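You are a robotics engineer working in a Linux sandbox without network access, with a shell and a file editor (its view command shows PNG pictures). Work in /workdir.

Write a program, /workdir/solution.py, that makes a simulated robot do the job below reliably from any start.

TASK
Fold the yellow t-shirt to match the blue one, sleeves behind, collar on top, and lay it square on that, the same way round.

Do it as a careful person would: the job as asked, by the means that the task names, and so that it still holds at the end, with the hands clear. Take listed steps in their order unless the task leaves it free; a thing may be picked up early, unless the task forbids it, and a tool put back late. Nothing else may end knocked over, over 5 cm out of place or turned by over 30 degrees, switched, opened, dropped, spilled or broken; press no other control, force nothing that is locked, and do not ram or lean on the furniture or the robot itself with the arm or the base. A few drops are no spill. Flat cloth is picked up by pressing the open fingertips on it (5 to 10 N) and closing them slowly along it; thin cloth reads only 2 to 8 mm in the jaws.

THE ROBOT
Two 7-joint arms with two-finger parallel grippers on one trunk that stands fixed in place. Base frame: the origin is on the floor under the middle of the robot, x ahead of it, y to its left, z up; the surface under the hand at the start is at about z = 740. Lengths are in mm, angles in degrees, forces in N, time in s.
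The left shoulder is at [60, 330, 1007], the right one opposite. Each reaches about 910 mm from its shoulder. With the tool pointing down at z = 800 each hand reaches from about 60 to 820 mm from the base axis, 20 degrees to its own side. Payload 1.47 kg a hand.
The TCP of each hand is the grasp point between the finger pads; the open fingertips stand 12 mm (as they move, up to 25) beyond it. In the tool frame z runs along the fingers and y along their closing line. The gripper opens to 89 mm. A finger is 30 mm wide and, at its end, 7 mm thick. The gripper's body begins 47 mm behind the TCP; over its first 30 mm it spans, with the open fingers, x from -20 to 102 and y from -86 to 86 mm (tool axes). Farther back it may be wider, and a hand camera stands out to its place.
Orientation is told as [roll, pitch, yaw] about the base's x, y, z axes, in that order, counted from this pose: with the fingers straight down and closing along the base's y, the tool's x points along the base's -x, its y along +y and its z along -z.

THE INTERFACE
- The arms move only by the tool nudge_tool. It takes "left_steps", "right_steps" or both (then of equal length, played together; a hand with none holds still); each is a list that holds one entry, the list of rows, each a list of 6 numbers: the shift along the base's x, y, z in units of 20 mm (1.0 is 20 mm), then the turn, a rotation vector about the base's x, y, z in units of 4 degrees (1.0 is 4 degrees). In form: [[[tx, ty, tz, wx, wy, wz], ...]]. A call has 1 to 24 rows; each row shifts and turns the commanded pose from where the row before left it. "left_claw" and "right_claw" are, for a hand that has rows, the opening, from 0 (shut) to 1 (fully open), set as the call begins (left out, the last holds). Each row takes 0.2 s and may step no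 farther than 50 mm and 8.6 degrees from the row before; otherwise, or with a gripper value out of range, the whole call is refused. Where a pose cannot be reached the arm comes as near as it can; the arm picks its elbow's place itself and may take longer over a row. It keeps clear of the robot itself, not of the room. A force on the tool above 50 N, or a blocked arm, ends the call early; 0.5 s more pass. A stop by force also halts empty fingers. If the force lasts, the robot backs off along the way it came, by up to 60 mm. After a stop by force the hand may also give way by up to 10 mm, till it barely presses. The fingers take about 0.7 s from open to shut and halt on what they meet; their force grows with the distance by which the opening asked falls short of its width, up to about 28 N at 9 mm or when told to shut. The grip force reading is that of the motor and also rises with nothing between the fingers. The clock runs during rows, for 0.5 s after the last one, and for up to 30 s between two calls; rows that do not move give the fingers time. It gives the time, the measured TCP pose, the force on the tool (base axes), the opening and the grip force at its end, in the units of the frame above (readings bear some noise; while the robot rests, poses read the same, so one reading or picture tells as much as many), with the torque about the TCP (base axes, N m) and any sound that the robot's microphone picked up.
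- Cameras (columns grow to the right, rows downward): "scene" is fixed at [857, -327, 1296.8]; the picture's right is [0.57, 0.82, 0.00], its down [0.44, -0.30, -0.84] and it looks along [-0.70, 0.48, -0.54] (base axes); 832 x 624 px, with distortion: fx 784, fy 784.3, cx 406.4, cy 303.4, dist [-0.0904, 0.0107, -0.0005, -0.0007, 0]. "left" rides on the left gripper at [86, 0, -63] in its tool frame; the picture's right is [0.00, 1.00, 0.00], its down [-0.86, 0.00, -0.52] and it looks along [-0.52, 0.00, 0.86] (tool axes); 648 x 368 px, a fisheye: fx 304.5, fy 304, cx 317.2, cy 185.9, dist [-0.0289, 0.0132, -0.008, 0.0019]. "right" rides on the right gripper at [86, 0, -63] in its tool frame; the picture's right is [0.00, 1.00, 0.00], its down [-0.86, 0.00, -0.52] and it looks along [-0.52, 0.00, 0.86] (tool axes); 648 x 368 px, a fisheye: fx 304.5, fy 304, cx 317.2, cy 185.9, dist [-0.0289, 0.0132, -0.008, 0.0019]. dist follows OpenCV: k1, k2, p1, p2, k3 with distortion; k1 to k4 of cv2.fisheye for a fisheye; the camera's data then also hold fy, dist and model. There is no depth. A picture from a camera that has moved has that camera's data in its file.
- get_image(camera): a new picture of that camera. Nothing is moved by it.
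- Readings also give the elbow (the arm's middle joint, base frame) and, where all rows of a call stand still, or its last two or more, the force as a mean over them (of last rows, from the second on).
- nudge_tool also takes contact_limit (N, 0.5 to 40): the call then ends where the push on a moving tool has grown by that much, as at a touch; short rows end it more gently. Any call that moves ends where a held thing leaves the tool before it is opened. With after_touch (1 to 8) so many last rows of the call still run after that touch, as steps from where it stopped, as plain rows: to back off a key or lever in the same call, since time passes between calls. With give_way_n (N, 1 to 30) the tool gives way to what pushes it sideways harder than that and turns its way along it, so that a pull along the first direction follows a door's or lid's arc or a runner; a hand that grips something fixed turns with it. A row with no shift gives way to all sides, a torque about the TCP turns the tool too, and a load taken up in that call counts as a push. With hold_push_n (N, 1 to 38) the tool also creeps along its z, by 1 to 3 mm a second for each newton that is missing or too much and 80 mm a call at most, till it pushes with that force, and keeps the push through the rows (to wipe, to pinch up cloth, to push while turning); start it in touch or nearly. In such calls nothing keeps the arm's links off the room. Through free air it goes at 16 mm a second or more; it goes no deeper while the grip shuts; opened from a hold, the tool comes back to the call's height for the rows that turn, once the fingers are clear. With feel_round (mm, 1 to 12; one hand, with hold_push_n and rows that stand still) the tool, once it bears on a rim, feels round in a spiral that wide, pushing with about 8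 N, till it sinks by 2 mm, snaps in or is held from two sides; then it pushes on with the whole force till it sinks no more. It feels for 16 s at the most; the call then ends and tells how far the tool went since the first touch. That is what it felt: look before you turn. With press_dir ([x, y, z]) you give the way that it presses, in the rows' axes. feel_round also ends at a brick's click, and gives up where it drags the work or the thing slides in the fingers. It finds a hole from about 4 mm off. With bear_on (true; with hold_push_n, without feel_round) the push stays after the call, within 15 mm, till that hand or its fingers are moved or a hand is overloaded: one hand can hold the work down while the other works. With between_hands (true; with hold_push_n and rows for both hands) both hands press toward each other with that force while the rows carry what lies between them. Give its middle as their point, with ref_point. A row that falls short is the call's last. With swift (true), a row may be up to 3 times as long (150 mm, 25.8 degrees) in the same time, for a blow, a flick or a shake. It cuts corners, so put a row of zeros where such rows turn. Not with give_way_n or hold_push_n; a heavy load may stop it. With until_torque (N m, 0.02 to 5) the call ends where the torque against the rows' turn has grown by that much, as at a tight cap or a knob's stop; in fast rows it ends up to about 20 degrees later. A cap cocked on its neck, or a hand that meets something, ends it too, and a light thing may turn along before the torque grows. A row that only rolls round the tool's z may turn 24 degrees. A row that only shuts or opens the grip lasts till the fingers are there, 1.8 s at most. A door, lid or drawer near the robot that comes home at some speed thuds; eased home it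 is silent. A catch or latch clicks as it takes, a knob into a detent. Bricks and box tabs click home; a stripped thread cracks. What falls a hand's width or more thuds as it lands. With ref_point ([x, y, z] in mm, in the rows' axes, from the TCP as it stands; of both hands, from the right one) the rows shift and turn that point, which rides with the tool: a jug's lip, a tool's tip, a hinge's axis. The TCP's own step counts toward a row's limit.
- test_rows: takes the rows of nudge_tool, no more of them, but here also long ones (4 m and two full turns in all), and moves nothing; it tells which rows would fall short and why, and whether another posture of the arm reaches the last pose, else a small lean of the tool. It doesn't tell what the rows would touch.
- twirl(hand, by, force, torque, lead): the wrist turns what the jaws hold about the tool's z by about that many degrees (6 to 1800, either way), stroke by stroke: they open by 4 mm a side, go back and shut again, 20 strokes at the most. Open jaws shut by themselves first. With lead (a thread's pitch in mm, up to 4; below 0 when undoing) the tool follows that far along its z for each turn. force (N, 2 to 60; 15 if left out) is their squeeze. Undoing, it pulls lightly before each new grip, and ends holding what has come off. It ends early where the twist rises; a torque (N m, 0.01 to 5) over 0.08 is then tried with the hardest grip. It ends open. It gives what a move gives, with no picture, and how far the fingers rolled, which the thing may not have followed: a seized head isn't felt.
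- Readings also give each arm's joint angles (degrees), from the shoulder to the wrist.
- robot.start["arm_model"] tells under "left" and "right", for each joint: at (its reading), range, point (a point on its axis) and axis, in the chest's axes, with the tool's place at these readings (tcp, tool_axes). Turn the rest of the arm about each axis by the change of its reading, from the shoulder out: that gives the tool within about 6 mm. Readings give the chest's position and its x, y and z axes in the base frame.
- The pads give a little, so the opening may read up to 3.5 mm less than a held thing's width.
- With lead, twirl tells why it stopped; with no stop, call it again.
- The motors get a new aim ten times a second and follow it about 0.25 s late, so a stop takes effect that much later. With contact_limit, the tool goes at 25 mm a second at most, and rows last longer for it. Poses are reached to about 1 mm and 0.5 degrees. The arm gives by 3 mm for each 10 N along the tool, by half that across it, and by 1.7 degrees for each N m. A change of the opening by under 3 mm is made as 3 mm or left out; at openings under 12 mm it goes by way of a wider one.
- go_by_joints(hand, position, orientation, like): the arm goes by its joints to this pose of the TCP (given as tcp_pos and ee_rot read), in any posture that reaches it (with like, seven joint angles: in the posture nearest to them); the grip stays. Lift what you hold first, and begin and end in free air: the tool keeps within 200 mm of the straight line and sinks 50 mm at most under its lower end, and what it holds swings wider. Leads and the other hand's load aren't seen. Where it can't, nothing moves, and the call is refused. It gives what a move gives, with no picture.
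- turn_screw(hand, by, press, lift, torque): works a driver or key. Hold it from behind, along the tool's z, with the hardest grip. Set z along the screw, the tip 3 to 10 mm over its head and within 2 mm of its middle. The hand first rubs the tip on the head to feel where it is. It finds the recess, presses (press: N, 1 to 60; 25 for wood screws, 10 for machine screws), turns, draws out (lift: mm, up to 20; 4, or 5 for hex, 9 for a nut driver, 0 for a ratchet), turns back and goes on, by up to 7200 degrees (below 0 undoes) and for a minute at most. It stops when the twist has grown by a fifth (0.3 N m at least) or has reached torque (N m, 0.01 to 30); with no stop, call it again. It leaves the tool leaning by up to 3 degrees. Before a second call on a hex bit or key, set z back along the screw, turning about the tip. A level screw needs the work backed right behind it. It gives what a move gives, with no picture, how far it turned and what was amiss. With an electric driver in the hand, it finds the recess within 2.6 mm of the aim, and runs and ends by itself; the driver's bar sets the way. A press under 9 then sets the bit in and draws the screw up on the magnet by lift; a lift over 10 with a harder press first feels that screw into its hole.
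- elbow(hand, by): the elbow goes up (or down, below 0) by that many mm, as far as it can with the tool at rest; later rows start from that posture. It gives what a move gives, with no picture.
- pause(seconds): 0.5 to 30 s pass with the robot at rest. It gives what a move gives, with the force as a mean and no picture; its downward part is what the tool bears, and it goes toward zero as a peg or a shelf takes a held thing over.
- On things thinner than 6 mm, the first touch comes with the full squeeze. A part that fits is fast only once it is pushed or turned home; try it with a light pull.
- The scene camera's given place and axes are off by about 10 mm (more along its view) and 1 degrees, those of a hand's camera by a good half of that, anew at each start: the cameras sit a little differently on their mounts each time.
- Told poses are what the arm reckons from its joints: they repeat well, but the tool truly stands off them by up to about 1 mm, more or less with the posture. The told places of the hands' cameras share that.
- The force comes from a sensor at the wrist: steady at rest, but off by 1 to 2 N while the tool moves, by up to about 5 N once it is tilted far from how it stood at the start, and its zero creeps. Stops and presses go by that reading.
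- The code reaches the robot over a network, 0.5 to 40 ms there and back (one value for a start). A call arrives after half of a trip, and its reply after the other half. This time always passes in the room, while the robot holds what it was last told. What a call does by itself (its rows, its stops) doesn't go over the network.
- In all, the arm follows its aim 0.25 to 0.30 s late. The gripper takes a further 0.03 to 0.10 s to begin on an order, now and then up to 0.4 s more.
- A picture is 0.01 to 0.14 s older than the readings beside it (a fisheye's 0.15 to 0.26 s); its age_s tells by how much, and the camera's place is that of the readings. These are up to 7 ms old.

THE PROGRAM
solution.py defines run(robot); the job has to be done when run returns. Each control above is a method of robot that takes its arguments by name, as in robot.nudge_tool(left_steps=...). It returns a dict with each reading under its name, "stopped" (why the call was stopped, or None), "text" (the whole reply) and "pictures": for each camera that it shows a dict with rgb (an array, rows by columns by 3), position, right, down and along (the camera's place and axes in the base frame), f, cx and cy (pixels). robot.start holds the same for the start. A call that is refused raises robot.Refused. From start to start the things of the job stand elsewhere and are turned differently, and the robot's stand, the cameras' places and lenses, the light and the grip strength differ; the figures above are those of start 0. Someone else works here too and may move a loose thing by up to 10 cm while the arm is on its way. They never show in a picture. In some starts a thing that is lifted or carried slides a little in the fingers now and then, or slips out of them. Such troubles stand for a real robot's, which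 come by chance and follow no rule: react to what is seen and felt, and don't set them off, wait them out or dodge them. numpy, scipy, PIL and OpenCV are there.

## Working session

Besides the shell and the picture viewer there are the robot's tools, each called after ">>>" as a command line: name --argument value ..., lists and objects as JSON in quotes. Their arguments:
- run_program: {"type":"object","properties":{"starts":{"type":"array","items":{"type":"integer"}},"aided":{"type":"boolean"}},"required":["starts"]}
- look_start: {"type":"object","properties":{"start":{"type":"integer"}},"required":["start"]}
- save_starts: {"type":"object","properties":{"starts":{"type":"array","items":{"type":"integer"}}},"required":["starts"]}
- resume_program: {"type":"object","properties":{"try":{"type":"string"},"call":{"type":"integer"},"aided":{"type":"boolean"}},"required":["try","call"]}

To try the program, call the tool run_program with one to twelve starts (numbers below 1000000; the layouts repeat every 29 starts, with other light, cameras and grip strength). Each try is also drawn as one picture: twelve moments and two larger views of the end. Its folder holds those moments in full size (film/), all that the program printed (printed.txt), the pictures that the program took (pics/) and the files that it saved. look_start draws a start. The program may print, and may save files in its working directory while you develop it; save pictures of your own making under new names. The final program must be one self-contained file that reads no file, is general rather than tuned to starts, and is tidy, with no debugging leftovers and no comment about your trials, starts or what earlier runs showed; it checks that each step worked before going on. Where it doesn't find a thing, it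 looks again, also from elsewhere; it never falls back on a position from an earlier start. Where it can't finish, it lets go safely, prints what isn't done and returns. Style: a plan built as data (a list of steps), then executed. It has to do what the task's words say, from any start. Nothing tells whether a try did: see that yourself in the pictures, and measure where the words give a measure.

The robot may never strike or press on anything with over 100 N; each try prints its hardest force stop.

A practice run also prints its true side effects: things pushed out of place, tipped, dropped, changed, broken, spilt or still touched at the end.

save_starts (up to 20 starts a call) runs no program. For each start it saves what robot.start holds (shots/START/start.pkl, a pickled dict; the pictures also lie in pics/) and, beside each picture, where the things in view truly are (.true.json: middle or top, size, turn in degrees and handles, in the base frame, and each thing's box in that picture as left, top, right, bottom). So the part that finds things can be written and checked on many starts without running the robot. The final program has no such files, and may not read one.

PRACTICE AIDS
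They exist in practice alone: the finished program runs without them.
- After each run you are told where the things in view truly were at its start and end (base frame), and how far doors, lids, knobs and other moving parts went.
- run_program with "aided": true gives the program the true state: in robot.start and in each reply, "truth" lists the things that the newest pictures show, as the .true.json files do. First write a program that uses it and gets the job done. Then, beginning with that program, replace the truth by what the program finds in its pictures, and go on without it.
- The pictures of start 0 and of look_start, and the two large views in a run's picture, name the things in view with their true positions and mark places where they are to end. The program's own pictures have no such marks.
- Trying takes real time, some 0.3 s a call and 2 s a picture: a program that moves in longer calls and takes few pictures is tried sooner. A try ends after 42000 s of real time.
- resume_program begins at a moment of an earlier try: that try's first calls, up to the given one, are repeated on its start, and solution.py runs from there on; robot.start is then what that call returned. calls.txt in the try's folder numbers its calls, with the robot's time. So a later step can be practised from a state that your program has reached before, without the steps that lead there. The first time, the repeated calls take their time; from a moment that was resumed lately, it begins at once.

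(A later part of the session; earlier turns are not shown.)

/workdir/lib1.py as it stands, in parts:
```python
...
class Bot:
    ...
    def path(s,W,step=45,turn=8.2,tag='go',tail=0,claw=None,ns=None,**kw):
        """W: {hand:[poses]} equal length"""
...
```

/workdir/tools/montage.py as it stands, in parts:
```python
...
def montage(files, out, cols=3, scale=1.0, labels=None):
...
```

View /workdir/view/s011.jpg

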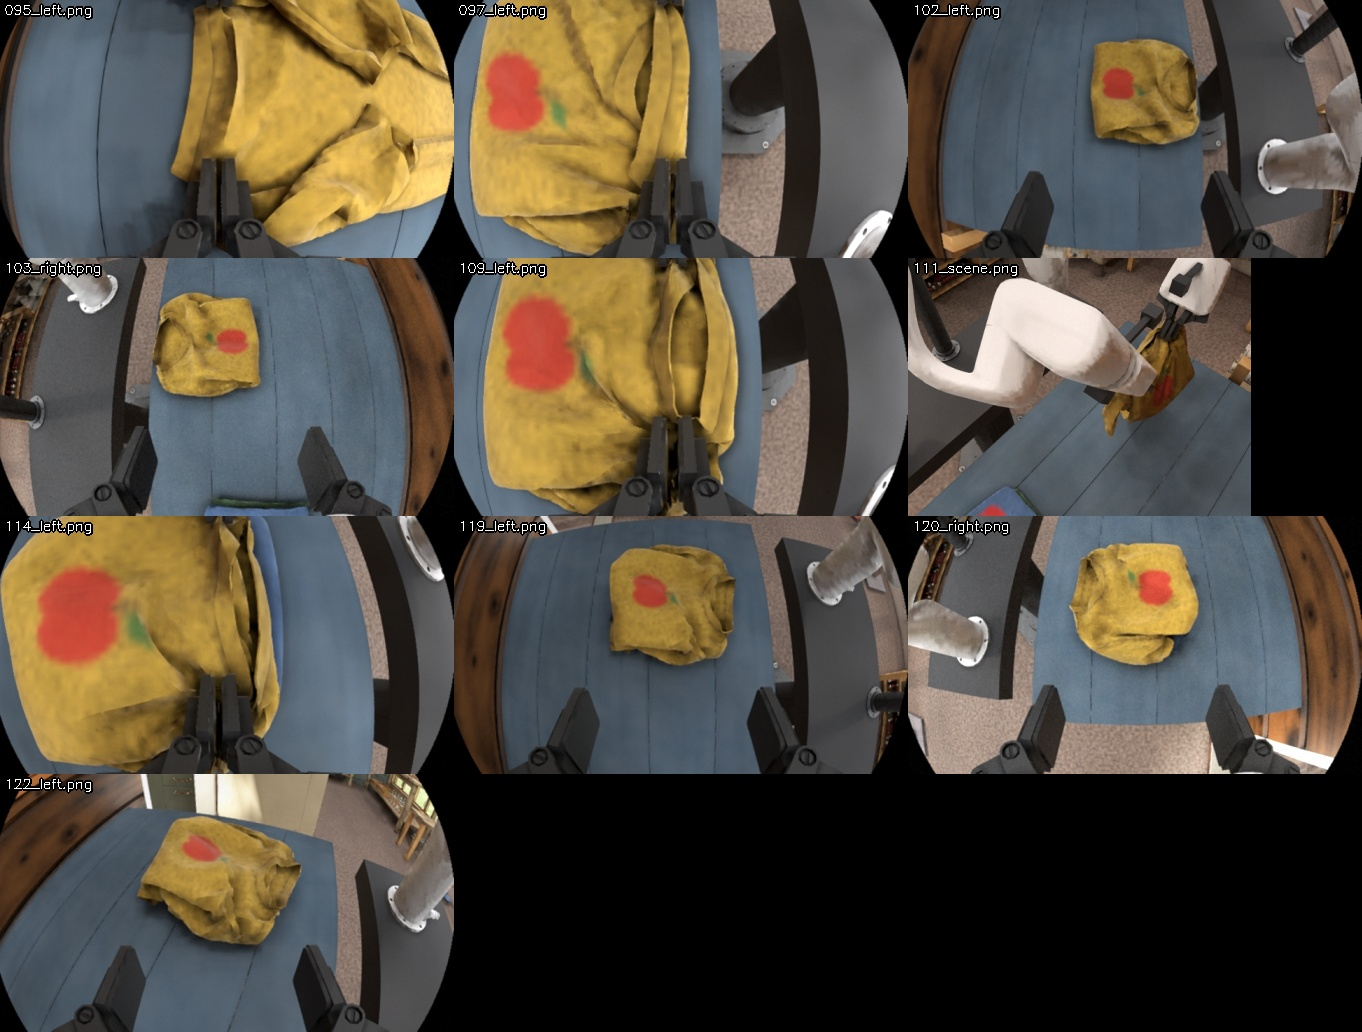

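View /workdir/view/s012.jpg

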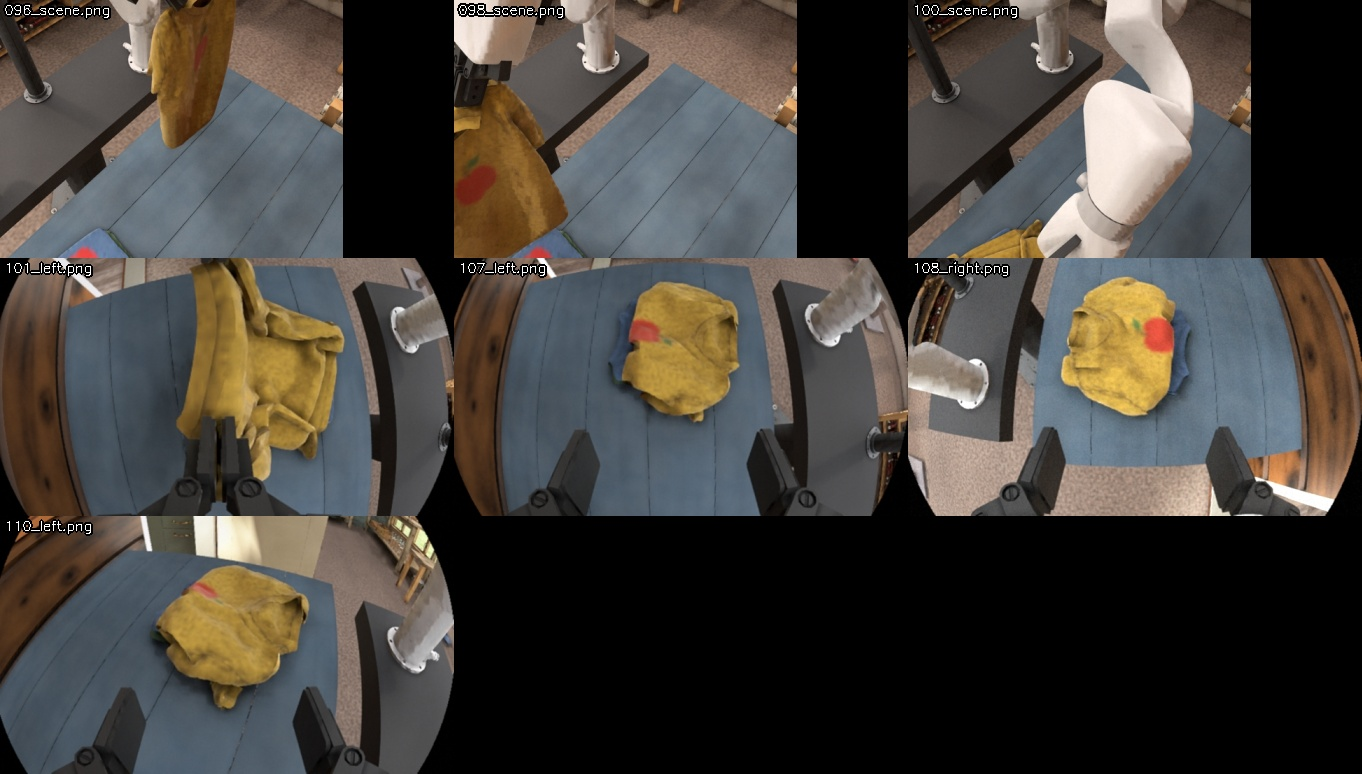

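View /workdir/view/s013.jpg

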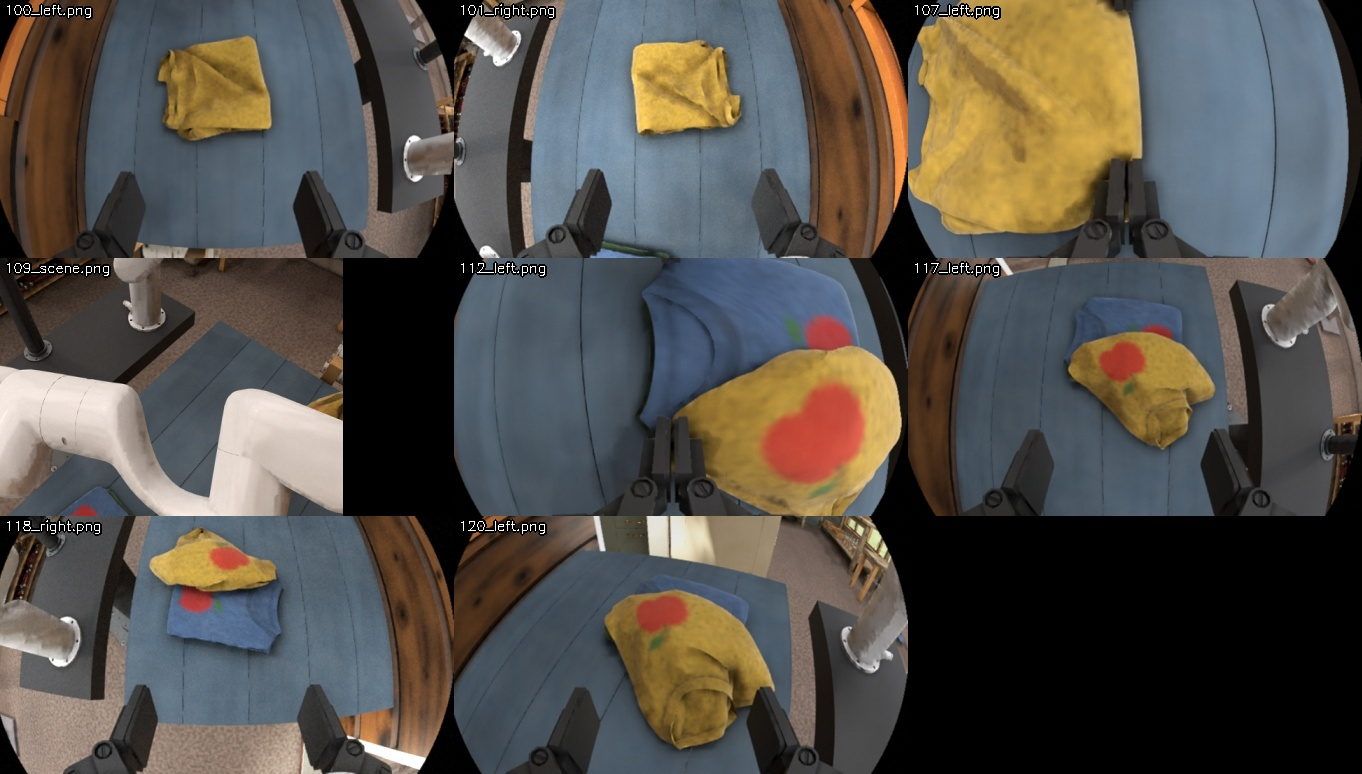

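```bash
cd /workdir
python3 - <<'E'
import sys; sys.path.insert(0,'tools')
from cam import *; from montage import montage
fs=['runs/010_start9/pics/096_left.png','runs/010_start9/pics/100_left.png','runs/010_start9/pics/102_left.png','runs/011_start9/pics/109_left.png']
montage([cv2.resize(cv2.imread(f)[:,160:480],None,fx=2,fy=2,interpolation=cv2.INTER_CUBIC)[100:640] for f in fs],'view/s.jpg',2,1,fs)
E
ls runs/013_start9/film; tail -22 runs/013_start9/calls.txt | head -12
```

```text
00_129s.png
01_137s.png
02_137s.png
03_148s.png
04_148s.png
05_156s.png
06_156s.png
07_163s.png
08_163s.png
09_173s.png
10_173s.png
11_179s.png
73 148.7 s nudge_tool
74 150.8 s nudge_tool
75 153.0 s nudge_tool
76 153.0 s get_image
77 153.1 s get_image
78 155.3 s nudge_tool
79 156.5 s nudge_tool
80 157.7 s nudge_tool
81 159.5 s nudge_tool
82 159.5 s get_image
83 162.8 s nudge_tool
84 162.9 s get_image
```

View /workdir/view/s.jpg

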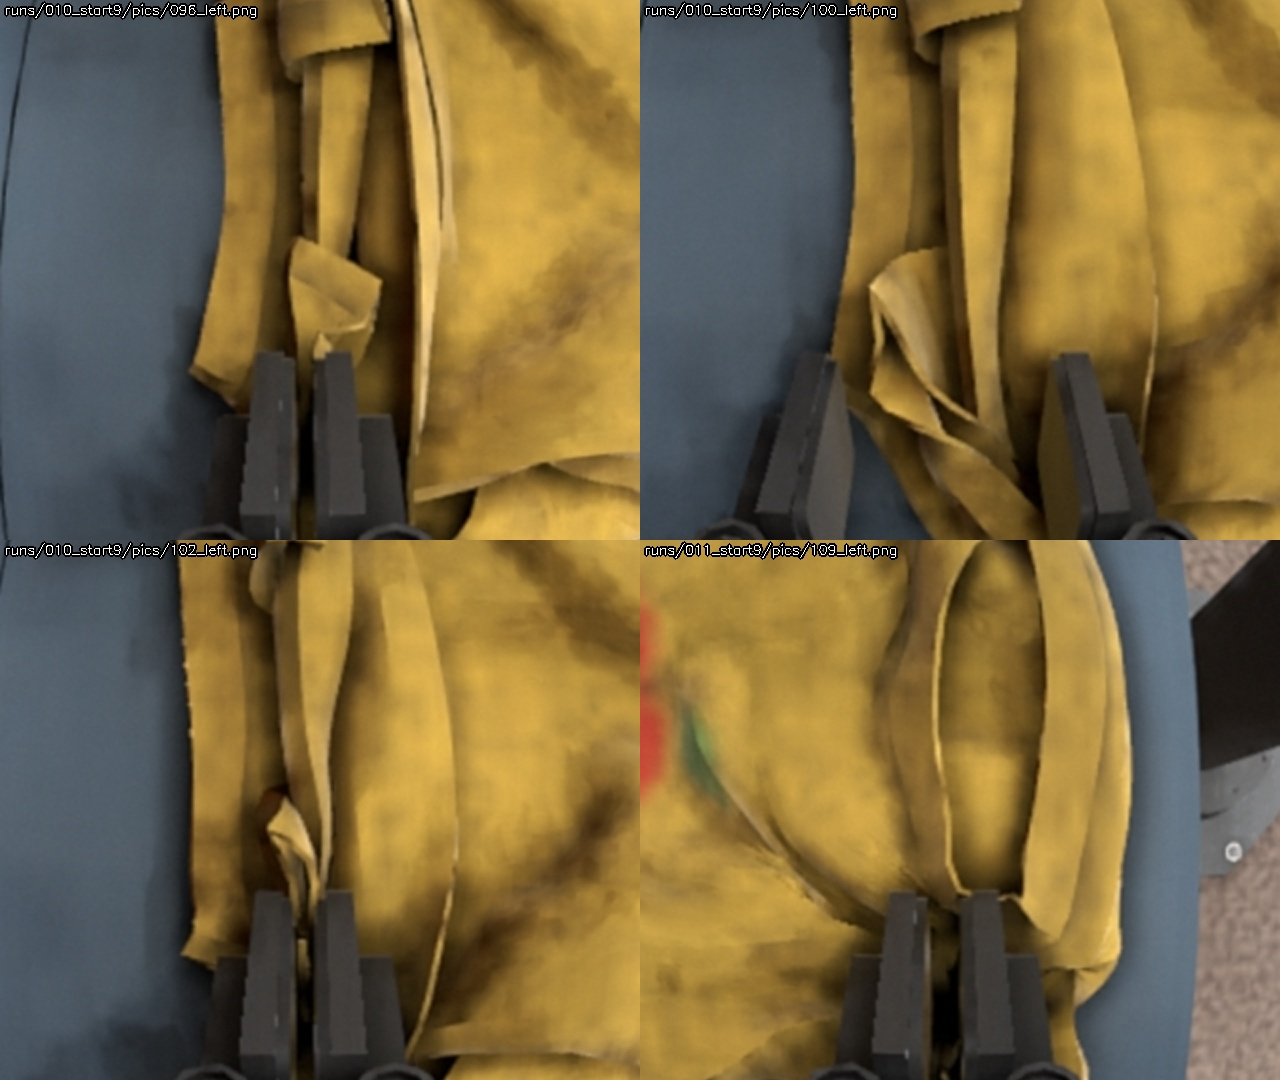

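```bash
cd /workdir && ls && cat lib1.py && cat lib2.py && cat solution.py
```

```text
__pycache__
exp
lib0.py
lib1.py
lib2.py
pics
runs
shots
solution.py
start0
tools
view
import numpy as np, cv2, time, json, os
from scipy.spatial.transform import Rotation as Rot
H=('left','right'); SH={'left':np.array([60,330,1007.]),'right':np.array([60,-330,1007.])}
TIP=24.5; TZ=740.
OTHER={'left':'right','right':'left'}
def u(a): a=np.radians(a); return np.array([np.cos(a),np.sin(a)])
def ang(v): return np.degrees(np.arctan2(v[1],v[0]))
def wrap(a): return (a+180)%360-180
def pose(xy,z,phi,lean=0,extra=(0,0)):
    return np.r_[xy[0],xy[1],z,phi,u(phi)*lean+np.array(extra)]
def rot(q): return (Rot.from_rotvec([q[5],-q[4],0],degrees=True)*Rot.from_euler('z',q[3],degrees=True)).as_matrix()@np.diag([1.,-1,-1])
def tcp(q): return q[:3]-TIP*rot(q)[:,2]
def stretch(h,q):
    z=rot(q)[:,2]; d=q[:3]-271.3*z-SH[h]; a=d@z; p=np.linalg.norm(d-a*z)
    return np.hypot(a,p-76)
def az(h,xy): return ang(np.asarray(xy[:2])-SH[h][:2])
def reachable(h,q,lim=625):
    q=q.copy(); r=u(az(h,q)); tgt=r*100; l0=q[4:].copy()
    for t in np.linspace(0,1,41):
        q[4:]=l0+(tgt-l0)*t
        if stretch(h,q)<lim: break
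    return q
def pinch_pose(h,xy,phi,z=TZ,lean=0):
    a=az(h,xy); phi=a+(phi-a+90)%180-90
    best=None
    for dphi in range(0,91,10):
        f=phi+np.clip(a-phi,-dphi,dphi)
        for l in range(lean,51,5):
            q=pose(xy,z+14.7*np.sin(np.radians(l)),f,l)
            if stretch(h,q)<630: return q
    return q
class Bot:
    def __init__(s,robot):
        s.r=robot; s.last=robot.start; s.t0=time.time(); s.f=open('log.txt','a'); s.tr=None; s.n=0
        s.phi={}
        for h in H:
            q=s.q(h,0); a=az(h,q); j=s.last[h+'_joint angles'][6]
            est=a+(j if h=='left' else -j)
            s.phi[h]=est+wrap(q[3]-est)
        s.upd(robot.start)
    def say(s,*a): print(*a,file=s.f,flush=True)
    def R(s,h): return Rot.from_euler('xyz',s.last[h+'_ee_rot'],degrees=True).as_matrix()@np.diag([-1.,1,-1])
    def q(s,h,ref=None):
        R=s.R(h); z=R[:,2]; t=np.degrees(np.arccos(np.clip(-z[2],-1,1))); l=z[:2]/(np.hypot(*z[:2])+1e-9)*t
        x=Rot.from_rotvec([l[1],-l[0],0],degrees=True).inv().apply(R[:,0])
        ref=s.phi[h] if ref is None else ref
        return np.r_[np.array(s.last[h+'_tcp_pos'])+TIP*z,ref+wrap(ang(x)-ref),l]
    def upd(s,r):
        for t in r.get('truth',[]) or []:
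            if 'yellow' in t['name']:
                s.tr=t; s.say('      T',{k:t[k] for k in('own_corners','neck','lies_open','top_z')})
    def log(s,tag):
        l=s.last
        s.say(f"#{s.n} [{time.time()-s.t0:5.0f} sim {l['clock']:5.1f}] {tag}",*[f"| {h[0]} {np.round(s.q(h)).astype(int).tolist()} F{l[h+'_ft_force']} w{l[h+'_grip_width']}" for h in H],l['stopped'] or '',*[k+': '+str(v) for k,v in l.items() if 'reach' in k or 'sound' in k or 'clear' in k])
    def call(s,tag='',**kw):
        s.n+=1; s.last=s.r.nudge_tool(**kw); s.log(tag); return s.last
    def path(s,W,step=45,turn=8.2,tag='go',tail=0,claw=None,ns=None,**kw):
        """W: {hand:[poses]} equal length"""
        if kw.get('swift') and step==45: step,turn=110,20
        cur={h:s.q(h) for h in W}; rows={h:[] for h in W}; ph={h:[] for h in W}
        for k in range(len(next(iter(W.values())))):
            n=ns[k] if ns else 1
            while True:
                seg={}
                for h in W:
                    Q=[cur[h]+(W[h][k]-cur[h])*i/n for i in range(n+1)]
                    P=np.array([tcp(q) for q in Q]); Rs=Rot.from_matrix([rot(q) for q in Q])
                    seg[h]=(np.diff(P,axis=0),(Rs[1:]*Rs[:-1].inv()).as_rotvec(degrees=True),[q[3] for q in Q[1:]])
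                if all(np.linalg.norm(a,axis=1).max()<=step and np.linalg.norm(b,axis=1).max()<=turn for a,b,_ in seg.values()) and n>=max(abs(W[h][k][3]-cur[h][3]) for h in W)/turn*0.5: break
                n+=1
            for h in W:
                rows[h]+=np.c_[seg[h][0]/20,seg[h][1]/4].tolist(); ph[h]+=seg[h][2]; cur[h]=W[h][k]
        for h in W: rows[h]+=[[0]*6]*tail; ph[h]+=[ph[h][-1]]*tail
        N=len(next(iter(rows.values())))
        for h,v in (claw or {}).items(): kw[h+'_claw']=v
        for i in range(0,N,24):
            for h in W: s.phi[h]=ph[h][min(i+24,N)-1]
            s.call(tag,**{h+'_steps':[r[i:i+24]] for h,r in rows.items()},**kw)
            if s.last['stopped']: break
        return s.last
    def go(s,T,**kw): return s.path({h:[q] for h,q in T.items()},**kw)
    def still(s,hands,n=1,claw=None,tag='still',**kw):
        return s.call(tag,**{h+'_steps':[[[0]*6]*n] for h in hands},**({h+'_claw':claw for h in hands} if claw is not None else {}),**kw)
    def pause(s,t): s.n+=1; s.last=s.r.pause(seconds=t); s.log('pause')
    def pic(s,c):
        s.n+=1; r=s.r.get_image(camera=c); s.say(f'#{s.n} pic',c,sorted(os.listdir('pics'))[-1]); s.upd(r)
        return r['pictures'][c]
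    def up(s,q,dz): q=q.copy(); q[2]+=dz; return q
    def pinch(s,T,opening=0.45,force=7,above=45,direct=True):
        s.path({h:[s.up(q,130),s.up(q,above)] for h,q in T.items()},claw={h:opening for h in T},tag='over')
        s.go({h:s.up(q,4) for h,q in T.items()},step=12,contact_limit=4,tag='touch')
        s.still(T,1,hold_push_n=force,press_dir=[0,0,-1],tag='press')
        s.still(T,2,claw=0,hold_push_n=force,press_dir=[0,0,-1],tag='shut')
    def release(s,hands,opening=0.5):
        s.still(hands,1,claw=opening,tag='open')
        s.go({h:s.up(s.q(h),90) for h in hands},tag='clear')
    def survey(s,c=(560,170)):
        s.go({'left':pose((c[0],c[1]+230),1170,-90,55),'right':pose((c[0],c[1]-230),1170,90,55)},claw={'left':1,'right':1},tag='survey')
        return s.pic('left'),s.pic('right')
from lib1 import *
class B2(Bot):
    def __init__(s,robot):
        if 'left_tcp_pos' not in robot.start: robot.start.update(robot.pause(seconds=0.5))
        super().__init__(robot)
    def homeq(s,h):
        y=560 if h=='left' else -560; return pose((520,y),1000,az(h,(520,y)))
    def home(s,hands=H):
        for h in hands:
            q=s.homeq(h); a=q[3]
            e=Rot.from_matrix(rot(q)@np.diag([-1.,1,-1])).as_euler('xyz',degrees=True)
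            s.n+=1; s.last=s.r.go_by_joints(hand=h,position=tcp(q).tolist(),orientation=e.tolist(),like=[-a if h=='left' else a,15,0,90,0,75,0]); s.phi[h]=a; s.log('home'); s.say('   ',s.last[h+'_joint angles'])
    def pinch(s,T,opening=0.35,force=7,top=16,shift=None):
        s.path({h:[s.up(q,130),s.up(q,top+25),s.up(q,top)] for h,q in T.items()},claw={h:opening for h in T},tag='over')
        for i in range(3):
            s.still(T,3,hold_push_n=force,press_dir=[0,0,-1],tag='press')
            if min(s.last[h+'_ft_force'][2] for h in T)>2.5: break
        rows={h:[[0]*6]*2 if shift is None else [[shift[0]/40,shift[1]/40,0,0,0,0]]*2+[[0]*6] for h in T}
        s.call('shut',**{h+'_steps':[rows[h]] for h in T},**{h+'_claw':0 for h in T},hold_push_n=force,press_dir=[0,0,-1])
    def top(s,c=(500,150),z=1100):
        s.go({'left':pose((c[0],c[1]+170),z,-90,42),'right':pose((c[0],c[1]-170),z,90,42)},claw={'left':1,'right':1},tag='survey',tail=1)
        return s.pic('left'),s.pic('right')
    def both(s,W,**k): return s.path({h:[w[h] for w in W] for h in W[0]},**k)
def pair(c,z,psi,half,lean=35):
    n=u(psi+90); c=np.array(c,float); z=z+14.7*np.sin(np.radians(lean))
    return {'left':pose(c+n*half,z,psi-90,lean),'right':pose(c-n*half,z,psi+90,lean)}
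def variant():
    n=int(open('/tmp/variant').read()); open('/tmp/variant','w').write(str(n+1)); return n
import sys,os; sys.path.insert(0,'/workdir')
from lib2 import *
def run(robot):
    b=B2(robot); both=b.both; v=variant()
    c=np.array([457.,-252]); d=u(-8)
    g=lambda s,z,half=60:pair(c+d*s,z,-8,half)
    f=lambda x,z:pair((x,151+(x-290)*.03),z,1.5,60)
    def look():
        b.top((457,-252),1020)
        b.go({'left':pose((400,-50),900,-70,70)},tail=1); b.pic('left')
    if v==0:
        b.pinch(f(674,740),top=10); b.pic('left')
        both([f(650,800),f(570,875),f(480,895),f(385,865),f(320,810),f(289,758)],step=35,tag='half'); b.pic('left')
        b.still(H,1,claw=.35,tag='open')
        both([f(255,758),f(250,850)],step=22,tag='wipe')
        b.top((400,155),1020)
        b.pinch(f(312,740),opening=.45,top=16); b.pic('left')
        both([f(330,810),f(400,910),f(480,990),f(490,1030)],step=35,tag='lift'); b.pic('scene')
        both([g(125,1030)],tag='carry',tail=1)
        both([g(110,975),g(40,915),g(-30,845),g(-58,788)],step=25,tag='lay'); b.pic('left')
        b.still(H,1,claw=.45,tag='open')
        both([g(-58,880)],step=22,tag='up'); look()
    if v==1:
        b.pinch(f(674,740),top=10)
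        both([f(650,800),f(570,900),f(480,1010),f(380,1130),f(380,1230)],step=40,tag='lift',tail=1); b.pic('scene')
        both([g(-105,1230)],tag='carry',tail=2); b.pic('scene')
        both([g(-95,1170),g(0,1075),g(100,980)],step=25,tag='lay1'); b.pic('scene'); b.pic('left')
        both([g(20,935),g(-50,860),g(-82,797)],step=25,tag='lay2')
        b.still(H,1,claw=.35,tag='open')
        both([g(-115,797),g(-120,880)],step=22,tag='wipe'); look()
    if v==2:
        b.pinch(f(290,740),top=10)
        both([f(315,800),f(400,875),f(490,895),f(590,865),f(650,810),f(678,762)],step=35,tag='half')
        b.still(H,1,claw=.35,tag='open')
        both([f(712,760),f(715,850)],step=22,tag='wipe')
        b.top((590,160),1020)
        b.pinch(f(497,740),top=16); b.pic('left')
        both([f(515,810),f(590,910),f(680,990),f(690,1030)],step=35,tag='lift'); b.pic('scene')
        both([g(-120,1030)],tag='carry',tail=1)
        both([g(-105,985),g(-30,925),g(50,850),g(95,792)],step=25,tag='lay'); b.pic('left')
        b.still(H,1,claw=.35,tag='open')
        both([g(128,800),g(130,880)],step=22,tag='wipe'); look()
```

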